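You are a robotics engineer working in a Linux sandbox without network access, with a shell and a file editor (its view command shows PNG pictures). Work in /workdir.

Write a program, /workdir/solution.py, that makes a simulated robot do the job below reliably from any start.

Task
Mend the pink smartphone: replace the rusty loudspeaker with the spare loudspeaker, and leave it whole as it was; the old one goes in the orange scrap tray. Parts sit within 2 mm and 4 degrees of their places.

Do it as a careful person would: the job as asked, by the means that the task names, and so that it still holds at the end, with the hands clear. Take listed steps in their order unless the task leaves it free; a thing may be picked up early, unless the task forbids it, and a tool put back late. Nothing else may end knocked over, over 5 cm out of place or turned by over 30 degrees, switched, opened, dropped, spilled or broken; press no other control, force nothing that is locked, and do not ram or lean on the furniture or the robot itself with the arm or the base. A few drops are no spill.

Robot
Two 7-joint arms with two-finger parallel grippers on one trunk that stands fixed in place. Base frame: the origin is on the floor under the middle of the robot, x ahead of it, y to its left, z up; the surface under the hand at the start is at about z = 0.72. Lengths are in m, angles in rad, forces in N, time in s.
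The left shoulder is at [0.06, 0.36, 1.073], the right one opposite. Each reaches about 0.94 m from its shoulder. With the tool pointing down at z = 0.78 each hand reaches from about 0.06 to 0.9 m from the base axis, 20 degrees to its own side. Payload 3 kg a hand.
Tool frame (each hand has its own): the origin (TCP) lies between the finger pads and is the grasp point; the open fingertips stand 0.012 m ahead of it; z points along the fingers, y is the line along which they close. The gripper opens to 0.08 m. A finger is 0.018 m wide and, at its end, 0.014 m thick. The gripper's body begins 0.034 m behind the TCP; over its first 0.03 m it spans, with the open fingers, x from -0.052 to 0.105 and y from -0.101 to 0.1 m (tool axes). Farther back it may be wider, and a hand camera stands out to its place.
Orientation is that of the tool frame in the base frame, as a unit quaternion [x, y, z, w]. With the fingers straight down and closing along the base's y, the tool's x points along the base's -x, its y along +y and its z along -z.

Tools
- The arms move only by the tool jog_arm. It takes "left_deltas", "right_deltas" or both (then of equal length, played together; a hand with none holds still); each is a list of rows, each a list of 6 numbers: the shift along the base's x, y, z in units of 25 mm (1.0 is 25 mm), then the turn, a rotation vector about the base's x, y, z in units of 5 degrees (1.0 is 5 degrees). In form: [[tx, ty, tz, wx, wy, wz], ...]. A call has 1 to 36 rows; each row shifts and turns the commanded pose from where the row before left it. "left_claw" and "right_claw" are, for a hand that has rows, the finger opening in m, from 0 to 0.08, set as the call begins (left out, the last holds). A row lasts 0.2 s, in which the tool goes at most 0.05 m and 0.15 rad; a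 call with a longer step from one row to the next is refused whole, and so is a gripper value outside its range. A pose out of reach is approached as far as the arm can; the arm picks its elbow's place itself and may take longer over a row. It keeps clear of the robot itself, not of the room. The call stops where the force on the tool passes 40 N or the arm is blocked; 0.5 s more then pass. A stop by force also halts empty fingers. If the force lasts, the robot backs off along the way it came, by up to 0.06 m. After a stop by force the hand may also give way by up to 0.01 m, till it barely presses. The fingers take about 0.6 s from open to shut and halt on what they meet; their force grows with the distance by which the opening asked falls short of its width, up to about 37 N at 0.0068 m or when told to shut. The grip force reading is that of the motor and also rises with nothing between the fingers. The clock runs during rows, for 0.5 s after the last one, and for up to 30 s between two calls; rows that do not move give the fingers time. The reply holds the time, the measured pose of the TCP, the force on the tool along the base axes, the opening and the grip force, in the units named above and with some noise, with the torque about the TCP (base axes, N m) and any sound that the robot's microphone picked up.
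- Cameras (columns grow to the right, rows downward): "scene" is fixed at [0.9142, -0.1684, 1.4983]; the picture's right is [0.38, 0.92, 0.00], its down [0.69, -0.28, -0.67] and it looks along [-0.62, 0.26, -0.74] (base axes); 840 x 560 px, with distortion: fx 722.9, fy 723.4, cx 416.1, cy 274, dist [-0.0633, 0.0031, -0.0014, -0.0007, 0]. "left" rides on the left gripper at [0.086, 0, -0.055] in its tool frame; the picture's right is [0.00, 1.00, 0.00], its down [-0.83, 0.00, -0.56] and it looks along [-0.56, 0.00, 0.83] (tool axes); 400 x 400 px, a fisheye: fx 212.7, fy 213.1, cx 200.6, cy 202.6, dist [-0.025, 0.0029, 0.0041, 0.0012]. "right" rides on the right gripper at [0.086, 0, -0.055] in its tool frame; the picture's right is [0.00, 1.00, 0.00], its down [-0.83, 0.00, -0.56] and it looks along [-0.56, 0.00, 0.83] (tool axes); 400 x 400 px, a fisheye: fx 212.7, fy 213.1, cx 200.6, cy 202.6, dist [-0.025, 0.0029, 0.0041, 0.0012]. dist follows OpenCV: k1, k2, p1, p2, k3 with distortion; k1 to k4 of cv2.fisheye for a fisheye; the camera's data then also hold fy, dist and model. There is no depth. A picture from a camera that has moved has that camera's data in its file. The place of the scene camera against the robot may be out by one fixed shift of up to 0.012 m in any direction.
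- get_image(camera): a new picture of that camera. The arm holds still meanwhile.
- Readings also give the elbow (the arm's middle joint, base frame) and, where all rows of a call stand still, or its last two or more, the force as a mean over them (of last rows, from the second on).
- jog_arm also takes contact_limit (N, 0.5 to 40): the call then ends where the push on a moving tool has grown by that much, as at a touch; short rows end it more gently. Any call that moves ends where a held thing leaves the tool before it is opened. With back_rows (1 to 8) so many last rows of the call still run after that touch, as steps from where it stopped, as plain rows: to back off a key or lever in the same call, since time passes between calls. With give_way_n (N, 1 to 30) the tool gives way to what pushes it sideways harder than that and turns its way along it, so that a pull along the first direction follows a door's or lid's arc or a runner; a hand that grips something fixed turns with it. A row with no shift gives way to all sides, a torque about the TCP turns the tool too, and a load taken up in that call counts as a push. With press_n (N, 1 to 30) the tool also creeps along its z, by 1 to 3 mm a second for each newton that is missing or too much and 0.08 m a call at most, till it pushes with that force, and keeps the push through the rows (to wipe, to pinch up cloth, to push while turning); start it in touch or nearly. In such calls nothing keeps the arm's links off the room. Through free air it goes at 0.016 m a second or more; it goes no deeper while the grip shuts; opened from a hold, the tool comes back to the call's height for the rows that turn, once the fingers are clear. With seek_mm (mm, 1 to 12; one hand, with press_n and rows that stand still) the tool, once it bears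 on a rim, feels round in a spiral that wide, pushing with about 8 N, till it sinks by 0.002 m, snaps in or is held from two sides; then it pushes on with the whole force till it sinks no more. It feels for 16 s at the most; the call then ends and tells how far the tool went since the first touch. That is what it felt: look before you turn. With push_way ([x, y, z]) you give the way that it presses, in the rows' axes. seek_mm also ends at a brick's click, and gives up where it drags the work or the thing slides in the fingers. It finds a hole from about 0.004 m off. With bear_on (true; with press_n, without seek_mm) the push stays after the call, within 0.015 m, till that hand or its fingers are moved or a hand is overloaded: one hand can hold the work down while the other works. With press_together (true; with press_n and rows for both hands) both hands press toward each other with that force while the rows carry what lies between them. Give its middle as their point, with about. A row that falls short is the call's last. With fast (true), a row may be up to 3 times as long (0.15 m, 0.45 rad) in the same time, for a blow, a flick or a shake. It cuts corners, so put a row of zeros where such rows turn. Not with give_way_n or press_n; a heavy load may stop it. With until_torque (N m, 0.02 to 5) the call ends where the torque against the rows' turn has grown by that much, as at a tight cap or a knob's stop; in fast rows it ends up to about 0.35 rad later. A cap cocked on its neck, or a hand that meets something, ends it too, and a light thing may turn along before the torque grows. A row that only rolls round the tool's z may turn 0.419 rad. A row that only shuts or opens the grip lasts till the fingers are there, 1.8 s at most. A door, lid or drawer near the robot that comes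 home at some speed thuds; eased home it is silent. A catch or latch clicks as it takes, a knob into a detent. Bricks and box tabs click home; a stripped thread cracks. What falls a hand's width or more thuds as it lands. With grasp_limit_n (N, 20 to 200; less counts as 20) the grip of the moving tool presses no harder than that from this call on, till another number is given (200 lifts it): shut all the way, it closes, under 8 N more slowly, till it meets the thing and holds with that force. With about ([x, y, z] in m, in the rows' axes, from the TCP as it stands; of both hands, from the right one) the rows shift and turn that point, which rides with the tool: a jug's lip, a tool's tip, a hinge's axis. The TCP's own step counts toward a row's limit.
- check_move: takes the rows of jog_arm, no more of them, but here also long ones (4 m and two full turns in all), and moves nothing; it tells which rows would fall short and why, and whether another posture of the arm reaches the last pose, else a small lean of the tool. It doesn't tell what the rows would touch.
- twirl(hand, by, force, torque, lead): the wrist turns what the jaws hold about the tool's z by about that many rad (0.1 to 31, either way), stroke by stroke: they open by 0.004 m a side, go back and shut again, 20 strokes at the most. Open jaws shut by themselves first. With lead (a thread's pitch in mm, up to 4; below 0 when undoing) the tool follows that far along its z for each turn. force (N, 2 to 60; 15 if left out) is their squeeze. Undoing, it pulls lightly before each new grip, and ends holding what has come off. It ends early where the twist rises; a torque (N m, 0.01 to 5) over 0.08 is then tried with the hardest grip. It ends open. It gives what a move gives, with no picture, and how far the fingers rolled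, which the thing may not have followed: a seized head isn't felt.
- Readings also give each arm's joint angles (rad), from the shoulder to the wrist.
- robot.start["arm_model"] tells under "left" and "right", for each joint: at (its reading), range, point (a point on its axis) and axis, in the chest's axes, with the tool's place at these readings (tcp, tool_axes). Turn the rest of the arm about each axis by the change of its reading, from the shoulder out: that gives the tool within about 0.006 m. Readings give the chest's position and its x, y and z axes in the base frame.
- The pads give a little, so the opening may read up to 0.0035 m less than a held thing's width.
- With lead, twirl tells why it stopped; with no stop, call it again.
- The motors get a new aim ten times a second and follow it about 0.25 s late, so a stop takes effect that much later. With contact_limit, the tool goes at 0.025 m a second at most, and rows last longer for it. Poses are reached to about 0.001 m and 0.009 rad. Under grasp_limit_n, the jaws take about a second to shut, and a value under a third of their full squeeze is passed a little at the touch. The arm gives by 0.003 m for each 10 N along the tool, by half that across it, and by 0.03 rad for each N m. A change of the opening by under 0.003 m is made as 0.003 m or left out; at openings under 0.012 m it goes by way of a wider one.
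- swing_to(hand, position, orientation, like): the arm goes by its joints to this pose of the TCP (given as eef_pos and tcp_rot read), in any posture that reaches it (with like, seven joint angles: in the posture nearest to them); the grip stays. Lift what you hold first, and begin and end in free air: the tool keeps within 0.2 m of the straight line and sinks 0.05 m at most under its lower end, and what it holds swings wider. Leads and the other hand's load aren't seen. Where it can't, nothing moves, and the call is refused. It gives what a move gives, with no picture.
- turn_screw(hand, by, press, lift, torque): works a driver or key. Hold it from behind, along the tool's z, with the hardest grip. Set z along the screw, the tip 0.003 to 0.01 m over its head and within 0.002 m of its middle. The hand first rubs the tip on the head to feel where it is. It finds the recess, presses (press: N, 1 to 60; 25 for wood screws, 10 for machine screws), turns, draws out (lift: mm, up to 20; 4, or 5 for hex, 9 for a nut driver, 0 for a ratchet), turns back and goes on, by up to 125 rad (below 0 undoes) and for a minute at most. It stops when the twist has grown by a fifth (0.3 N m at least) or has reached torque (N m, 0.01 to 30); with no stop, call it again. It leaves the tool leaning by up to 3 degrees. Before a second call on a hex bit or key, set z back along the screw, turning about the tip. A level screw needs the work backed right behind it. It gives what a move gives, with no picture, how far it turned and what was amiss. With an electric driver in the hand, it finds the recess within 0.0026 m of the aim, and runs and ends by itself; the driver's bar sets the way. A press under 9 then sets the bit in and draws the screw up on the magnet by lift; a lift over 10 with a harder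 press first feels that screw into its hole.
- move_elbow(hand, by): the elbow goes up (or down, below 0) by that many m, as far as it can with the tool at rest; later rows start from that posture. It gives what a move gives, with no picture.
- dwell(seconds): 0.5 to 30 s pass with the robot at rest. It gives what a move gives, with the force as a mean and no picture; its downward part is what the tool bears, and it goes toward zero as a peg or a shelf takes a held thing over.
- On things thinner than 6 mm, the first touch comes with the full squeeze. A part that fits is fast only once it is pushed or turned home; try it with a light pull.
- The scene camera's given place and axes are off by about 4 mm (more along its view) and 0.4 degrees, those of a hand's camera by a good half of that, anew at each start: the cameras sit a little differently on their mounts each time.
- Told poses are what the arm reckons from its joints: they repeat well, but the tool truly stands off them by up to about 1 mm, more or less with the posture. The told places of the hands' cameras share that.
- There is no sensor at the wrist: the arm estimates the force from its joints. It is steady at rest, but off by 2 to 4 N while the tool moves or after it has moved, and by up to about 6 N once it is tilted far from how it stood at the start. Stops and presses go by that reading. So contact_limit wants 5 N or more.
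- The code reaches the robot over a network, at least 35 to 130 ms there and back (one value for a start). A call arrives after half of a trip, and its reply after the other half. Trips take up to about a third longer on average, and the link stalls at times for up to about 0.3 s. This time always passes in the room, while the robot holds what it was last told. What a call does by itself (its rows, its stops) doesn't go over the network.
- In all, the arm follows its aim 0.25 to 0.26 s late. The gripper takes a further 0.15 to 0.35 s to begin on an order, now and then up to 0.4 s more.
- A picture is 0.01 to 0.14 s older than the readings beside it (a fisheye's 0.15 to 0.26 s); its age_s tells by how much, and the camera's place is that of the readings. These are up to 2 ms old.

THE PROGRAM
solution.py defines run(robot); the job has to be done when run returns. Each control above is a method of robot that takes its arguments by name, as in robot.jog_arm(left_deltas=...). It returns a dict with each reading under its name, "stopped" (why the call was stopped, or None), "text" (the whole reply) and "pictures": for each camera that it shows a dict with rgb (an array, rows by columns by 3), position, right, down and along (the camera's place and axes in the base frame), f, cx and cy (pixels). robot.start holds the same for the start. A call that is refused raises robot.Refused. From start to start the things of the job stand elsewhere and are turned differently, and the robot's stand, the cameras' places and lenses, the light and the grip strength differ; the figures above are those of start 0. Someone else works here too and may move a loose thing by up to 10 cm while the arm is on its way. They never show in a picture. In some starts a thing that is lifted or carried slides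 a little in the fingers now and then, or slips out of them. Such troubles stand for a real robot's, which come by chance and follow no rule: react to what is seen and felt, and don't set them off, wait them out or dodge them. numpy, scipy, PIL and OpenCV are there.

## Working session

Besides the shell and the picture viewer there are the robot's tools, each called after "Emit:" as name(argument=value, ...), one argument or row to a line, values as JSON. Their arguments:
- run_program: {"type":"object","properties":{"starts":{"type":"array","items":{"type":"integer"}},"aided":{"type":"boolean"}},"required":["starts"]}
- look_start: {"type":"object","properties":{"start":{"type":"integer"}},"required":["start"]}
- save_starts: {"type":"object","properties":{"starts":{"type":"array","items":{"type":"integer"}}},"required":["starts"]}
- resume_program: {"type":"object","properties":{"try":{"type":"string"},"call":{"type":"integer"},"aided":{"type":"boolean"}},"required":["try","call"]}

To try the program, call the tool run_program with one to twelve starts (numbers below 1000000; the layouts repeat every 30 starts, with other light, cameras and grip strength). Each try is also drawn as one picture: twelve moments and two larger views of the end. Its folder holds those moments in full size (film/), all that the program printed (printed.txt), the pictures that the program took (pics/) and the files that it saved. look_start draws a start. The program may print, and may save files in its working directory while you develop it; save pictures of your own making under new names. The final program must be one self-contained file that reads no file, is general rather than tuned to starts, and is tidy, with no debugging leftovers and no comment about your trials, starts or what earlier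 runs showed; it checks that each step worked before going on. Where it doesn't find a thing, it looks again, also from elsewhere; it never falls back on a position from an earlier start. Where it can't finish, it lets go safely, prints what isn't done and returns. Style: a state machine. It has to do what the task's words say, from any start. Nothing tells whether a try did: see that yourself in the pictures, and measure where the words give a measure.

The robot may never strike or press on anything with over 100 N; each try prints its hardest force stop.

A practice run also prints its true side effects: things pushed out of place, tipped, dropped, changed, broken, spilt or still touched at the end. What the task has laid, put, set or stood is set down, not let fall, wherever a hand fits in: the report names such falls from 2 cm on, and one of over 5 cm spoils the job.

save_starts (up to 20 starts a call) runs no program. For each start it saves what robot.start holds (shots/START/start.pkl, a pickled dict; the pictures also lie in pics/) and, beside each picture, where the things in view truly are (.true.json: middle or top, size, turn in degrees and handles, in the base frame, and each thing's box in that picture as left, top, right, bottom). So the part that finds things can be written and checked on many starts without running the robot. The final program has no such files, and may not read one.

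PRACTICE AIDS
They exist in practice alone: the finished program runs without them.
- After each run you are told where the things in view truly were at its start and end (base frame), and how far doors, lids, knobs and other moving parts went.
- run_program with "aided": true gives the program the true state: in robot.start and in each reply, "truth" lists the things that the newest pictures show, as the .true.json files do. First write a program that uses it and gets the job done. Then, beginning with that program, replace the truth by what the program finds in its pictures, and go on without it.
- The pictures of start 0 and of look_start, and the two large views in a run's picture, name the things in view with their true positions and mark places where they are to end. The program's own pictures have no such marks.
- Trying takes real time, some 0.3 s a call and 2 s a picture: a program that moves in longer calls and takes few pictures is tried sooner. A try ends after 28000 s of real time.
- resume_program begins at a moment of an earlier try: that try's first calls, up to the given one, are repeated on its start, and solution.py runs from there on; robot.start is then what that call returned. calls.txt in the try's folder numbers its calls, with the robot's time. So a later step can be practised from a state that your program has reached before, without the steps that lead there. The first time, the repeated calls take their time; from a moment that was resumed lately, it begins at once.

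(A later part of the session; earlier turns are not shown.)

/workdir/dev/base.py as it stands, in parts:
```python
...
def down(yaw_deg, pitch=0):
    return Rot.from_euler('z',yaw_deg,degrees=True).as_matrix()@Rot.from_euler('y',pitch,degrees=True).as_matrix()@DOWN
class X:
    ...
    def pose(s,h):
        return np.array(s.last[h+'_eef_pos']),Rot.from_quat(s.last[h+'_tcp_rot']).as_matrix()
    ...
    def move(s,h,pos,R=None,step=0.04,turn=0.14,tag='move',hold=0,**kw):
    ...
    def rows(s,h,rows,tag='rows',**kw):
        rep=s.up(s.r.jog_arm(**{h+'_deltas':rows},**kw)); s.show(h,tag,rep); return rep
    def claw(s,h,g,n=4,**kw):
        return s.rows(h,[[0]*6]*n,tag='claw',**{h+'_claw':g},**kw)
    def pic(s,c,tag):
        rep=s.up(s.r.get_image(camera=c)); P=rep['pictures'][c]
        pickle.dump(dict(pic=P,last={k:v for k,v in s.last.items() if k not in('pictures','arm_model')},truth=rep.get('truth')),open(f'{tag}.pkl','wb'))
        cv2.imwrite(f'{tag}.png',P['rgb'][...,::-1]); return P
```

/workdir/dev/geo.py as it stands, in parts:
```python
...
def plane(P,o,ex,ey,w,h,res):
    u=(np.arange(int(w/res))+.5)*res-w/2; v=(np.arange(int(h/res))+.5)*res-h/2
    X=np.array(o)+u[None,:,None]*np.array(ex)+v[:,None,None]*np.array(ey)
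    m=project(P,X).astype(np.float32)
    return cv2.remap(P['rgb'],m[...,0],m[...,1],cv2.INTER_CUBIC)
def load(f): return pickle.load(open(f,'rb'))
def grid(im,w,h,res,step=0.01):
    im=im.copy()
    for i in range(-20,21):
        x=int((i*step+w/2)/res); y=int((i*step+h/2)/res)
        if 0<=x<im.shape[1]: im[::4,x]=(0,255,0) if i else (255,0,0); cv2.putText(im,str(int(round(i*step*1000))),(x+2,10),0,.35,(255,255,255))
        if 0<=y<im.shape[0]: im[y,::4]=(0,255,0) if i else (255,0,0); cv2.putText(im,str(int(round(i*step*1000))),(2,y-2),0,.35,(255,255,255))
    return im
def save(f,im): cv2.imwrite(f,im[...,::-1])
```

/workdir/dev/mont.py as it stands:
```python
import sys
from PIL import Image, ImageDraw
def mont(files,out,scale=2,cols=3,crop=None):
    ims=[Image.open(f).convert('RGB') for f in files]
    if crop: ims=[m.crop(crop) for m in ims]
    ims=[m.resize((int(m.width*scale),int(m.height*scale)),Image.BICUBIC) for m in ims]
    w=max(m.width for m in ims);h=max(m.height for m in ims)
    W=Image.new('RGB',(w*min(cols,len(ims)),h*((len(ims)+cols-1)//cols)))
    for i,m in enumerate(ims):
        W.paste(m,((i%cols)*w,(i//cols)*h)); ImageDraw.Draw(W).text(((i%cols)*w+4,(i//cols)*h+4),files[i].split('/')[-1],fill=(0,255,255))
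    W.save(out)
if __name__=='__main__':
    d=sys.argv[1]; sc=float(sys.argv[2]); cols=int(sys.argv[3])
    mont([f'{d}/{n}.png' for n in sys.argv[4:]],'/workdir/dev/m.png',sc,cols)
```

View /workdir/dev/m.png

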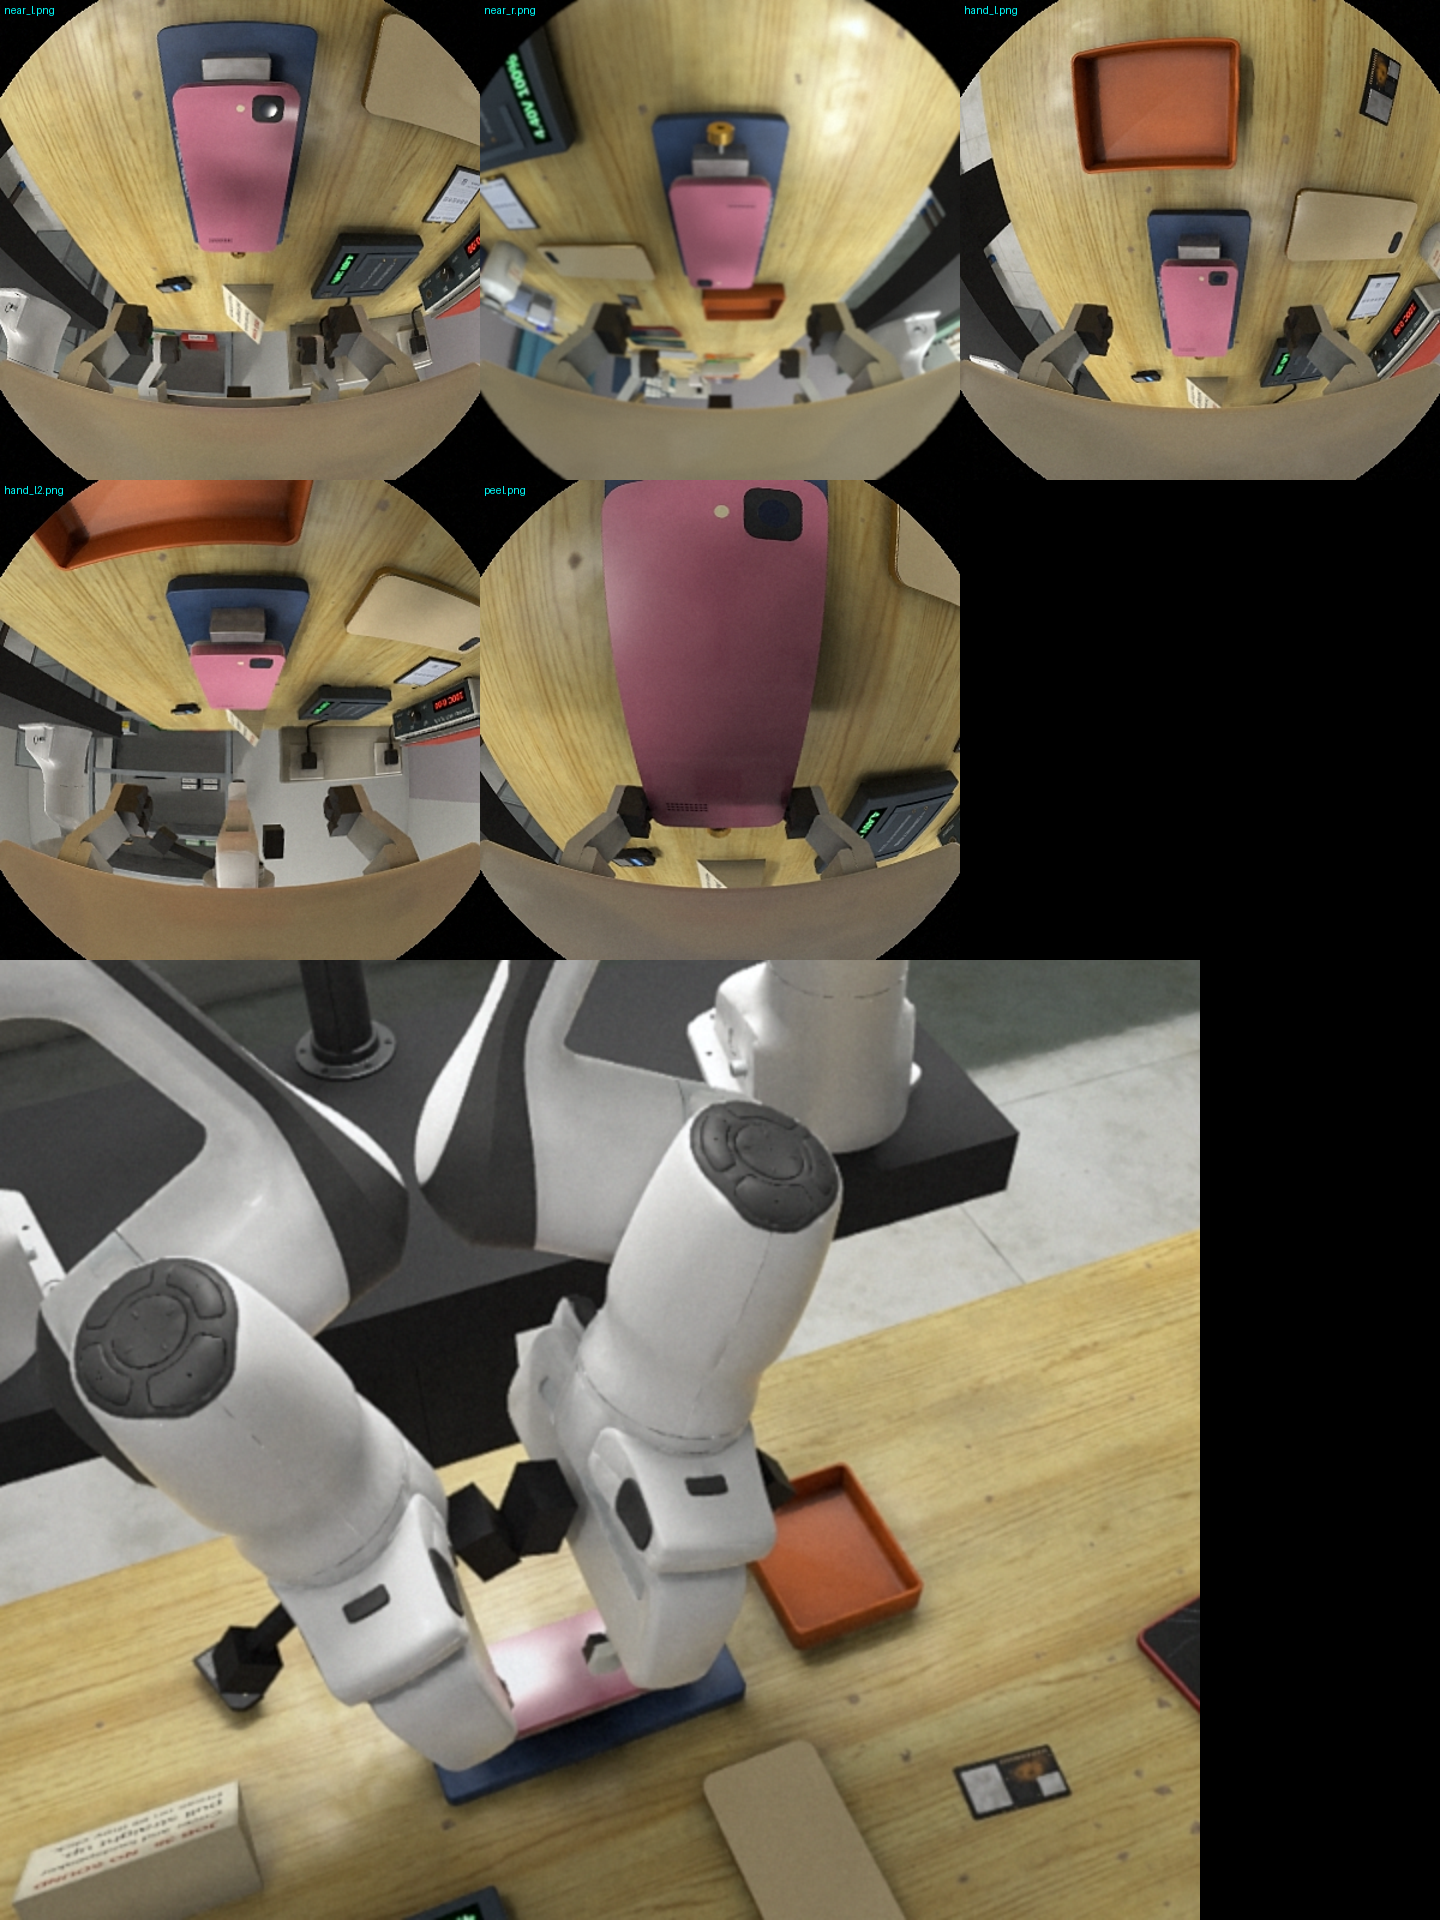

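```bash
cd /workdir && cat > dev/e4.py <<'E'
def run(robot):
    x=X(robot)
    c=np.array(x.truth['pink back cover']['centre']); print(c)
    RL=down(-90,-20); RR=down(90,-20)
    x.move('left',[c[0],c[1]+0.15,0.9],RL)
    x.move('right',[c[0],c[1]-0.15,0.9],RR)
    x.move('right',[c[0],c[1]-0.066,0.80],RR,right_claw=0.068)
    x.move('right',[c[0],c[1]-0.066,0.752],RR,step=0.01,contact_limit=6)
    x.move('right',[c[0],c[1]-0.066,0.74],RR,step=0.002,contact_limit=6)
    x.rows('right',[[0]*6]*10,press_n=28,bear_on=True,push_way=[0,0,-1],tag='bear')
    x.move('left',[c[0],c[1]+0.03,0.80],RL)
    x.move('left',[c[0],c[1]+0.002,0.78],RL,step=0.01,contact_limit=6)
    x.move('left',[c[0],c[1]+0.002,0.7675],RL,step=0.004,contact_limit=6)
    x.claw('left',0.0,n=6)
    x.pic('scene','hold_s');x.pic('left','hold_l');x.pic('right','hold_r')
    z0=x.pose('left')[0][2]
    for i in range(14):
        x.rows('left',[[0,0,0.001/0.025,0,0,0],[0]*6,[0]*6],tag='pull')
        print('      right',x.last['right_eef_pos'],x.last['right_force'])
        if x.pose('left')[0][2]>z0+0.003: break
    x.pic('left','pulled_l');x.pic('right','pulled_r')
    print(x.truth['pink back cover'],x.truth.get('phone holder'))
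    if x.last['left_force'][2]<-6: return
    p,R=x.pose('right')
    x.move('right',p+[0,0,0.003],hold=2)
    x.claw('right',0.08)
    x.move('right',p+[0,-0.04,0.02],step=0.01)
    x.move('right',p+[0,-0.1,0.12])
    p,R=x.pose('left')
    x.move('left',p+[0,0,0.02],step=0.005); x.pic('left','up_l')
    x.move('left',p+[0,0.28,0.03],step=0.02); x.pic('scene','open_s')
    x.move('right',[c[0],c[1]-0.04,0.88],down(0)); x.pic('right','in_high')
    x.move('right',[c[0],c[1]-0.04,0.80],down(0)); x.pic('right','in_low')
    x.move('right',[c[0]+0.05,c[1]-0.04,0.785],down(0)); x.pic('right','in_low2')
    print([t for n,t in x.truth.items() if 'loud' in n or 'pink' in n or 'holder' in n])
E
cat dev/base.py dev/e4.py > solution.py
```

```text
(no output)
```

Emit:
run_program(
  starts=[0],
  aided=true,
)

```text
start 0: the program ran to its end; ended at 46 s after 35 calls; force stops 1, the hardest at 40 N; side effects: sp cover is still touched; picture: runs/005_start0/film.png
truly, at the start (base frame, m): spare loudspeaker middle [0.415, -0.225, 0.731], turned -69.0 degrees; pink back cover middle [0.5, -0.03, 0.758], turned -90.0 degrees; orange scrap tray top [0.47, 0.15, 0.724], turned -90.0 degrees; battery charger plug middle [0.66, -0.408, 0.805], turned -180.0 degrees; repair ticket middle [0.512, -0.295, 0.748], turned -90.0 degrees; charge key middle [0.616, -0.225, 0.742], slid to -0.0 (shut 0.0, open 0.002); battery charger cord middle [0.672, -0.336, 0.732]; black circuit board middle [0.65, 0.185, 0.721], turned 82.0 degrees; battery charger middle [0.655, -0.18, 0.732], turned -90.0 degrees; loudspeaker rest middle [0.415, -0.225, 0.724], turned -69.0 degrees; alcohol pump dish middle [0.8, 0.035, 0.805], slid to -0.0 (shut 0.0, open 0.004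); red phone middle [0.665, 0.35, 0.724], turned 98.0 degrees; orange scrap tray middle [0.47, 0.15, 0.732], turned -90.0 degrees; gold glass back middle [0.655, 0.05, 0.728], turned -180.0 degrees; gold phone middle [0.655, 0.05, 0.723], turned -180.0 degrees; wipes box middle [0.848, 0.195, 0.761], turned 133.0 degrees
truly, at the end (base frame, m): spare loudspeaker middle [0.415, -0.225, 0.731], turned -69.0 degrees; pink back cover middle [0.5, 0.25, 0.793], turned -90.0 degrees; rusty loudspeaker middle [0.5, -0.081, 0.757], turned -90.0 degrees; orange scrap tray top [0.47, 0.15, 0.724], turned -90.0 degrees; phone holder middle [0.5, -0.031, 0.74], turned -90.0 degrees; orange scrap tray middle [0.47, 0.15, 0.732], turned -90.0 degrees; battery charger middle [0.655, -0.18, 0.732], turned -90.0 degrees; gold glass back middle [0.655, 0.05, 0.728], turned -180.0 degrees; gold phone middle [0.655, 0.05, 0.723], turned -180.0 degrees; charge key middle [0.616, -0.225, 0.742], slid to -0.0 (shut 0.0, open 0.002); black circuit board middle [0.65, 0.185, 0.721], turned 82.0 degrees; flat phone battery middle [0.73, -0.057, 0.722], turned 90.0 degrees; red phone middle [0.665, 0.35, 0.724], turned 98.0 degrees; loudspeaker rest middle [0.415, -0.225, 0.724], turned -69.0 degrees; repair ticket middle [0.512, -0.295, 0.748], turned -90.0 degrees; heat dial middle [0.798, -0.175, 0.75], turned to 0.0 degrees (shut 0.0, open 270.0)
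truly, parts that move: charge key slides from 0 (shut) to 2 (open) mm: -0 at the start, -0 to -0 on the way, -0 at the end; alcohol pump dish slides from 0 (shut) to 4 (open) mm: -0 at the start, -0 to -0 on the way, -0 at the end; heat dial turns from 0 (shut) to 270 (open) degrees: 0 at the start, 0 to 0 on the way, 0 at the end; flat phone battery lead turns from -10 (shut) to 170 (open) degrees: -0.1 at the start, -0.1 to -0.1 on the way, -0.1 at the end; hot plate power key slides from 0 (shut) to 2 (open) mm: -0 at the start, -0 to -0 on the way, -0 at the end
-0.096   0.7506] e=[ 90.07 -20.11   0.07] F=[1.3, 0.5, -2.3] T=[-0.01, 0.14, 0.0] gap=0.0679 g=0.0 stop=None ['the right forearm leant on something, up to 11 N', 'stops so far: 1, the hardest at 40 N']
claw           t=32.4 p=[ 0.5013 -0.0956  0.7505] e=[ 90.   -20.04   0.  ] F=[0.2, 1.2, -2.1] T=[-0.16, 0.05, 0.0] gap=0.0799 g=0.1 stop=None ['the right forearm leant on something, up to 10 N', 'stops so far: 1, the hardest at 40 N']
move           t=34.0 p=[ 0.5002 -0.1354  0.7679] e=[ 90.08 -20.19  -0.02] F=[1.2, 1.5, 0.1] T=[-0.21, 0.26, -0.13] gap=0.0799 g=0.1 stop=None ['the left forearm leant on something, up to 8 N', 'stops so far: 1, the hardest at 40 N']
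move           t=35.1 p=[ 0.5011 -0.1966  0.8692] e=[ 90.19 -20.12  -0.12] F=[0.0, 0.6, -1.6] T=[-0.13, 0.28, 0.01] gap=0.0799 g=0.1 stop=None ['stops so far: 1, the hardest at 40 N']
move           t=36.7 p=[ 0.4998 -0.0278  0.7934] e=[-89.89 -19.87  -0.18] F=[-1.4, -0.4, -2.1] T=[-0.04, -0.25, 0.08] gap=0.0595 g=36.9 stop=None ['stops so far: 1, the hardest at 40 N']
move           t=40.1 p=[0.4993 0.2512 0.8031] e=[-89.89 -19.87  -0.18] F=[-2.0, -0.9, -3.2] T=[-0.01, -0.14, 0.21] gap=0.0595 g=36.8 stop=None ['stops so far: 1, the hardest at 40 N']
move           t=43.2 p=[ 0.4997 -0.0706  0.8791] e=[-0.11 -0.11  0.  ] F=[-0.9, 1.3, 0.0] T=[-0.12, -0.17, 0.03] gap=0.0799 g=0.0 stop=None ['stops so far: 1, the hardest at 40 N']
move           t=44.2 p=[ 0.4996 -0.0696  0.8005] e=[-0.   -0.23  0.11] F=[-2.3, 0.7, 0.0] T=[-0.05, -0.12, -0.02] gap=0.0799 g=0.0 stop=None ['stops so far: 1, the hardest at 40 N']
move           t=45.4 p=[ 0.5502 -0.0698  0.7849] e=[0.12 0.46 0.23] F=[-1.1, 0.2, -0.5] T=[-0.04, 0.0, 0.09] gap=0.0799 g=0.1 stop=None ['stops so far: 1, the hardest at 40 N']
[{'name': 'spare loudspeaker', 'centre': [0.415, -0.225, 0.731], 'size': [0.02, 0.05, 0.006], 'yaw': -69.0, 'tilt': 0, 'foot_top_z': [0.728, 0.733]}, {'name': 'pink back cover', 'centre': [0.5, 0.25, 0.793], 'size': [0.132, 0.06, 0.007], 'yaw': -90.0, 'tilt': 0, 'foot_top_z': [0.79, 0.797]}, {'name': 'loudspeaker rest', 'centre': [0.415, -0.225, 0.724], 'size': [0.014, 0.036, 0.008], 'yaw': -69.0, 'tilt': 0, 'foot_top_z': [0.72, 0.728]}, {'name': 'phone holder', 'centre': [0.5, -0.031, 0.74], 'size': [0.19, 0.084, 0.039], 'yaw': -90.0, 'tilt': 0, 'foot_top_z': [0.72, 0.759]}, {'name': 'rusty loudspeaker', 'centre': [0.5, -0.081, 0.757], 'size': [0.02, 0.05, 0.006], 'yaw': -90.0, 'tilt': 0, 'foot_top_z':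 [0.754, 0.76]}]
```

```bash
cd /workdir && cut -c1-420 runs/005_start0/printed.txt | head -42; python3 dev/mont.py runs/005_start0 1.6 3 hold_l hold_r up_l in_high in_low in_low2
```

```text
[ 0.5   -0.03   0.758]
move           t=3.0 p=[0.4995 0.1205 0.8995] e=[-90.24 -20.11  -0.04] F=[-1.3, 0.7, -2.4] T=[-0.18, -0.04, 0.25] gap=0.0799 g=0.1 stop=None []
move           t=5.9 p=[ 0.5    -0.1799  0.9   ] e=[ 90.34 -20.2   -0.06] F=[1.5, 1.9, -1.1] T=[-0.13, 0.3, 0.2] gap=0.0799 g=0.0 stop=None []
move           t=7.3 p=[ 0.5003 -0.0957  0.7995] e=[ 89.73 -19.79   0.13] F=[-0.7, 1.6, 0.9] T=[-0.03, 0.02, 0.07] gap=0.0679 g=0.0 stop=None []
move           t=9.8 p=[ 0.4994 -0.0965  0.7524] e=[ 89.73 -19.79   0.13] F=[-0.5, 0.9, -1.2] T=[0.03, 0.05, 0.11] gap=0.0679 g=0.1 stop=None []
move           t=11.4 p=[ 0.5001 -0.0949  0.7481] e=[ 89.69 -20.2   -0.11] F=[-0.3, 2.1, -1.3] T=[-0.19, 0.11, 0.1] gap=0.0679 g=0.0 stop=stopped in row 6 (right hand): the force on the tool changed by as much as was asked; the commanded pose now lies on the row's line, as far along as the tool got ["stopped in row 6 (right hand): the force on the tool changed by as much as was asked; the commanded pose now lies on t
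bear           t=14.0 p=[ 0.5004 -0.0948  0.7479] e=[ 90.17 -20.2   -0.03] F=[-7.3, 1.9, 28.4] T=[-0.26, 0.51, 0.05] gap=0.0682 g=1.1 stop=None []
move           t=16.0 p=[0.5003 0.     0.8003] e=[-89.95 -20.12  -0.25] F=[-1.1, 1.2, -1.2] T=[-0.28, -0.04, 0.16] gap=0.0799 g=0.1 stop=None []
move           t=18.6 p=[ 0.4996 -0.0273  0.7794] e=[-89.9  -19.95  -0.1 ] F=[-0.9, 0.1, -1.5] T=[-0.12, -0.02, 0.13] gap=0.0799 g=0.0 stop=stopped in row 4 (right hand): the force on the tool passed its limit at 40 N (the readings are from after the stop) (forearm on the other arm); the commanded pose is now the measured one ['the left forearm leant on something, up to 6 N', 'stops so far: 1, the hardest at 40 N', '
move           t=19.8 p=[ 0.4997 -0.028   0.7675] e=[-89.9  -19.95  -0.1 ] F=[1.0, -0.4, -2.6] T=[-0.1, 0.13, 0.08] gap=0.0799 g=0.0 stop=None ['the left forearm leant on something, up to 5 N', 'stops so far: 1, the hardest at 40 N']
claw           t=22.1 p=[ 0.4997 -0.028   0.7676] e=[-89.9  -19.95  -0.1 ] F=[1.0, -0.6, -2.6] T=[-0.09, 0.13, 0.08] gap=0.0595 g=36.9 stop=None ['stops so far: 1, the hardest at 40 N']
pull           t=23.6 p=[ 0.4997 -0.028   0.7676] e=[-89.9  -19.79  -0.1 ] F=[1.4, -0.4, -5.2] T=[-0.09, 0.12, 0.08] gap=0.0595 g=37.0 stop=None ['stops so far: 1, the hardest at 40 N']
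      right [0.5008, -0.0954, 0.7482] [-0.5, 0.4, -1.7]
pull           t=24.7 p=[ 0.4997 -0.028   0.7676] e=[-89.9  -19.79  -0.1 ] F=[1.4, 0.2, -8.6] T=[-0.1, 0.12, 0.07] gap=0.0595 g=36.6 stop=None ['stops so far: 1, the hardest at 40 N']
      right [0.5008, -0.0954, 0.7482] [-0.6, 0.2, -1.5]
pull           t=25.9 p=[ 0.4997 -0.028   0.7677] e=[-89.9  -19.79  -0.1 ] F=[1.4, 0.8, -12.0] T=[-0.09, 0.11, 0.08] gap=0.0595 g=36.9 stop=None ['stops so far: 1, the hardest at 40 N']
      right [0.5009, -0.0954, 0.7482] [-0.7, 0.5, -1.4]
pull           t=27.0 p=[ 0.4997 -0.028   0.7677] e=[-89.9  -19.79  -0.1 ] F=[1.2, 1.0, -15.4] T=[-0.1, 0.11, 0.08] gap=0.0595 g=37.2 stop=None ['stops so far: 1, the hardest at 40 N']
      right [0.5009, -0.0954, 0.7482] [-0.6, 0.5, -1.9]
pull           t=28.2 p=[ 0.4997 -0.0288  0.7681] e=[-89.9  -19.63  -0.1 ] F=[0.6, -1.0, -18.0] T=[0.05, 0.15, 0.08] gap=0.0595 g=37.4 stop=None ['stops so far: 1, the hardest at 40 N']
      right [0.501, -0.0954, 0.7483] [-0.5, 0.4, -1.3]
pull           t=29.4 p=[ 0.5003 -0.0286  0.7745] e=[-89.93 -19.95   0.07] F=[-1.7, 0.4, -2.1] T=[-0.11, -0.17, 0.12] gap=0.0595 g=36.6 stop=None ['the left forearm leant on something, up to 5 N', 'heard: pop', 'stops so far: 1, the hardest at 40 N']
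      right [0.501, -0.096, 0.7482] [-0.4, 0.3, 0.1]
{'name': 'pink back cover', 'centre': [0.501, -0.031, 0.765], 'size': [0.132, 0.06, 0.007], 'yaw': -90.0, 'tilt': 0, 'foot_top_z': [0.761, 0.769]} {'name': 'phone holder', 'centre': [0.5, -0.031, 0.74], 'size': [0.19, 0.084, 0.039], 'yaw': -90.0, 'tilt': 0, 'foot_top_z': [0.72, 0.759]}
move           t=30.7 p=[ 0.5007 -0.096   0.7506] e=[ 90.07 -20.11   0.07] F=[1.3, 0.5, -2.3] T=[-0.01, 0.14, 0.0] gap=0.0679 g=0.0 stop=None ['the right forearm leant on something, up to 11 N', 'stops so far: 1, the hardest at 40 N']
claw           t=32.4 p=[ 0.5013 -0.0956  0.7505] e=[ 90.   -20.04   0.  ] F=[0.2, 1.2, -2.1] T=[-0.16, 0.05, 0.0] gap=0.0799 g=0.1 stop=None ['the right forearm leant on something, up to 10 N', 'stops so far: 1, the hardest at 40 N']
move           t=34.0 p=[ 0.5002 -0.1354  0.7679] e=[ 90.08 -20.19  -0.02] F=[1.2, 1.5, 0.1] T=[-0.21, 0.26, -0.13] gap=0.0799 g=0.1 stop=None ['the left forearm leant on something, up to 8 N', 'stops so far: 1, the hardest at 40 N']
move           t=35.1 p=[ 0.5011 -0.1966  0.8692] e=[ 90.19 -20.12  -0.12] F=[0.0, 0.6, -1.6] T=[-0.13, 0.28, 0.01] gap=0.0799 g=0.1 stop=None ['stops so far: 1, the hardest at 40 N']
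move           t=36.7 p=[ 0.4998 -0.0278  0.7934] e=[-89.89 -19.87  -0.18] F=[-1.4, -0.4, -2.1] T=[-0.04, -0.25, 0.08] gap=0.0595 g=36.9 stop=None ['stops so far: 1, the hardest at 40 N']
move           t=40.1 p=[0.4993 0.2512 0.8031] e=[-89.89 -19.87  -0.18] F=[-2.0, -0.9, -3.2] T=[-0.01, -0.14, 0.21] gap=0.0595 g=36.8 stop=None ['stops so far: 1, the hardest at 40 N']
move           t=43.2 p=[ 0.4997 -0.0706  0.8791] e=[-0.11 -0.11  0.  ] F=[-0.9, 1.3, 0.0] T=[-0.12, -0.17, 0.03] gap=0.0799 g=0.0 stop=None ['stops so far: 1, the hardest at 40 N']
move           t=44.2 p=[ 0.4996 -0.0696  0.8005] e=[-0.   -0.23  0.11] F=[-2.3, 0.7, 0.0] T=[-0.05, -0.12, -0.02] gap=0.0799 g=0.0 stop=None ['stops so far: 1, the hardest at 40 N']
move           t=45.4 p=[ 0.5502 -0.0698  0.7849] e=[0.12 0.46 0.23] F=[-1.1, 0.2, -0.5] T=[-0.04, 0.0, 0.09] gap=0.0799 g=0.1 stop=None ['stops so far: 1, the hardest at 40 N']
[{'name': 'spare loudspeaker', 'centre': [0.415, -0.225, 0.731], 'size': [0.02, 0.05, 0.006], 'yaw': -69.0, 'tilt': 0, 'foot_top_z': [0.728, 0.733]}, {'name': 'pink back cover', 'centre': [0.5, 0.25, 0.793], 'size': [0.132, 0.06, 0.007], 'yaw': -90.0, 'tilt': 0, 'foot_top_z': [0.79, 0.797]}, {'name': 'loudspeaker rest', 'centre': [0.415, -0.225, 0.724], 'size': [0.014, 0.036, 0.008], 'yaw': -69.0, 'tilt': 0, 'foot_to
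```

View /workdir/dev/m.png

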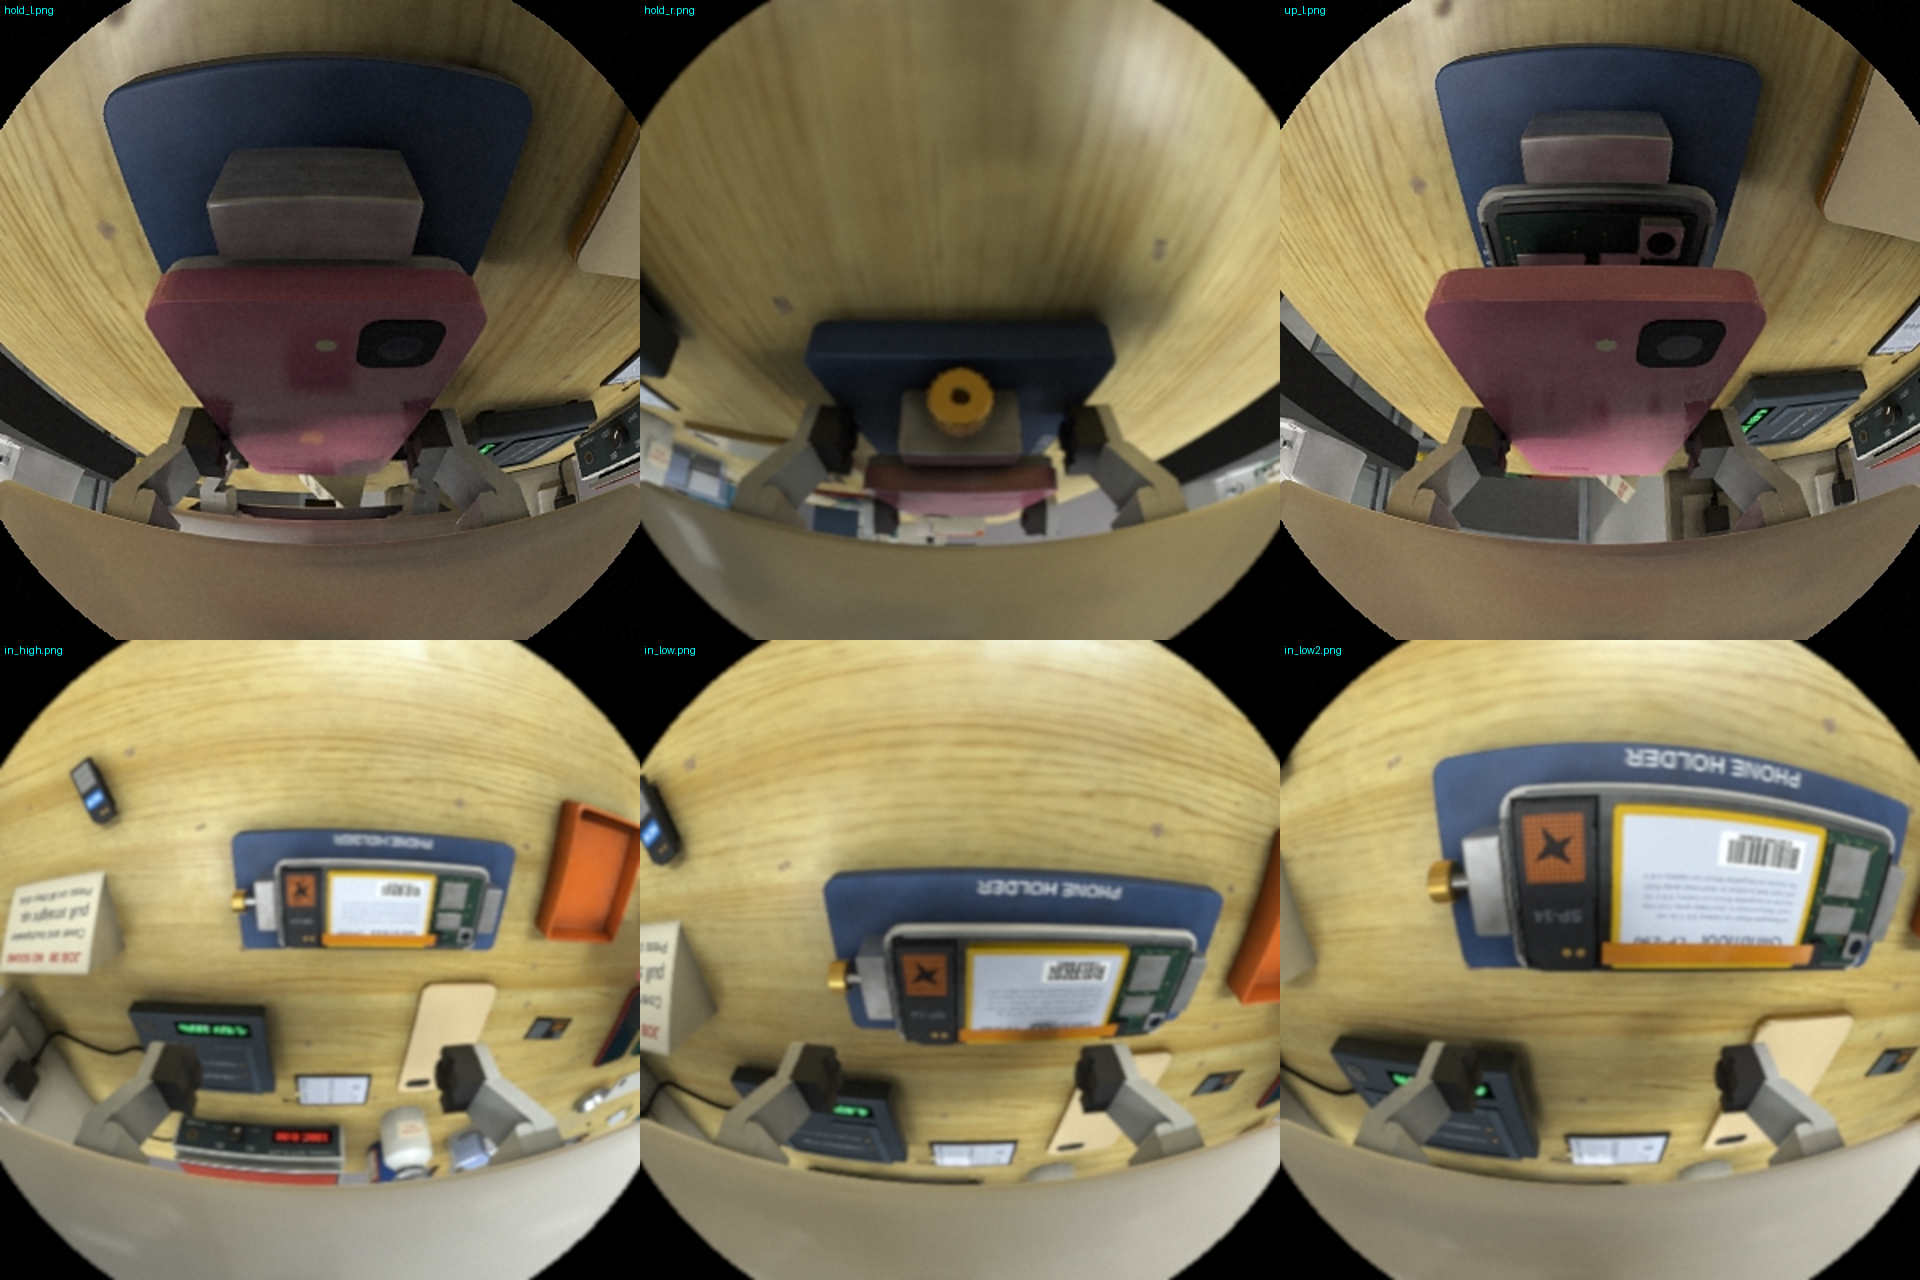

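```bash
cd /workdir/dev && cat > kin.py <<'E'
import numpy as np, pickle
from scipy.spatial.transform import Rotation as Rot
np.set_printoptions(suppress=True,precision=3,linewidth=160)
class Arm:
    def __init__(s,start,h):
        m=start['arm_model'][h]; s.at=np.array(m['at']); s.rng=np.array(m['range'])
        o=np.array(start['chest position']); s.pt=np.array(m['point'])+o; s.ax=np.array(m['axis']); s.ax/=np.linalg.norm(s.ax,axis=1)[:,None]
        s.tcp=np.array(m['tcp'])+o; s.R=np.array(m['tool_axes']).T
    def fk(s,q):
        R=np.eye(3); t=np.zeros(3); P=[];A=[]
        for i in range(7):
            P.append(R@s.pt[i]+t);A.append(R@s.ax[i])
            Q=Rot.from_rotvec(s.ax[i]*(q[i]-s.at[i])).as_matrix()
            t=t+R@(s.pt[i]-Q@s.pt[i]); R=R@Q
        return R@s.tcp+t,R@s.R,np.array(P),np.array(A)
if __name__=='__main__':
    st=pickle.load(open('../shots/0/start.pkl','rb'))
    for f in ['../runs/005_start0/hold_l.pkl','../runs/004_start0/near_s.pkl']:
      L=pickle.load(open(f,'rb'))['last']
      for h in('left','right'):
        a=Arm(st,h); q=L[h+'_joint angles']; p,R,P,A=a.fk(q)
        print(h,q,p,L[h+'_eef_pos'],'elbow',P[3],'wrist',P[4],'ax5',A[4],'ax6',A[5])
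E
python3 kin.py
cat > t.py <<'E'
from geo import *
C=load('../runs/005_start0/in_low2.pkl')['pic']
D=load('../runs/002_start0/sp_low2.pkl')['pic']
res=.0001
o=[grid(plane(C,[0.5,-0.031,0.759],[0,1,0],[1,0,0],.18,.08,res),.18,.08,res)]
a=np.radians(21)
o.append(grid(plane(D,[0.415,-0.225,0.7335],[np.cos(a),np.sin(a),0],[np.sin(a),-np.cos(a),0],.18,.04,res),.18,.04,res))
save('m.png',np.vstack(o))
E
python3 t.py
```

```text
left [0.178, 0.695, 0.482, 2.18, -0.021, 0.145, -1.018] [ 0.499 -0.029  0.768] [0.4997, -0.028, 0.7676] elbow [0.308 0.277 1.269] wrist [0.425 0.085 0.947] ax5 [-0.121  0.408  0.905] ax6 [ 0.525  0.8   -0.29 ]
right [0.251, 0.578, 0.307, 2.302, 0.904, 0.182, -1.962] [ 0.501 -0.095  0.748] [0.5008, -0.0954, 0.7482] elbow [ 0.285 -0.276  1.295] wrist [ 0.42  -0.136  0.954] ax5 [ 0.167  0.275 -0.947] ax6 [0.378 0.869 0.319]
left [0.353, 0.435, 0.356, 2.217, 0.419, 0.323, -1.295] [ 0.501 -0.028  0.85 ] [0.5008, -0.0279, 0.8502] elbow [0.241 0.263 1.327] wrist [0.417 0.066 1.036] ax5 [-0.303  0.408  0.861] ax6 [ 0.272  0.903 -0.332]
right [-0.368, 0.426, 0.822, 2.449, 0.07, 0.257, -1.248] [ 0.501 -0.093  0.845] [0.5012, -0.0933, 0.845] elbow [ 0.251 -0.369  1.338] wrist [ 0.418 -0.191  1.03 ] ax5 [ 0.241  0.408 -0.88 ] ax6 [-0.314  0.891  0.327]
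```

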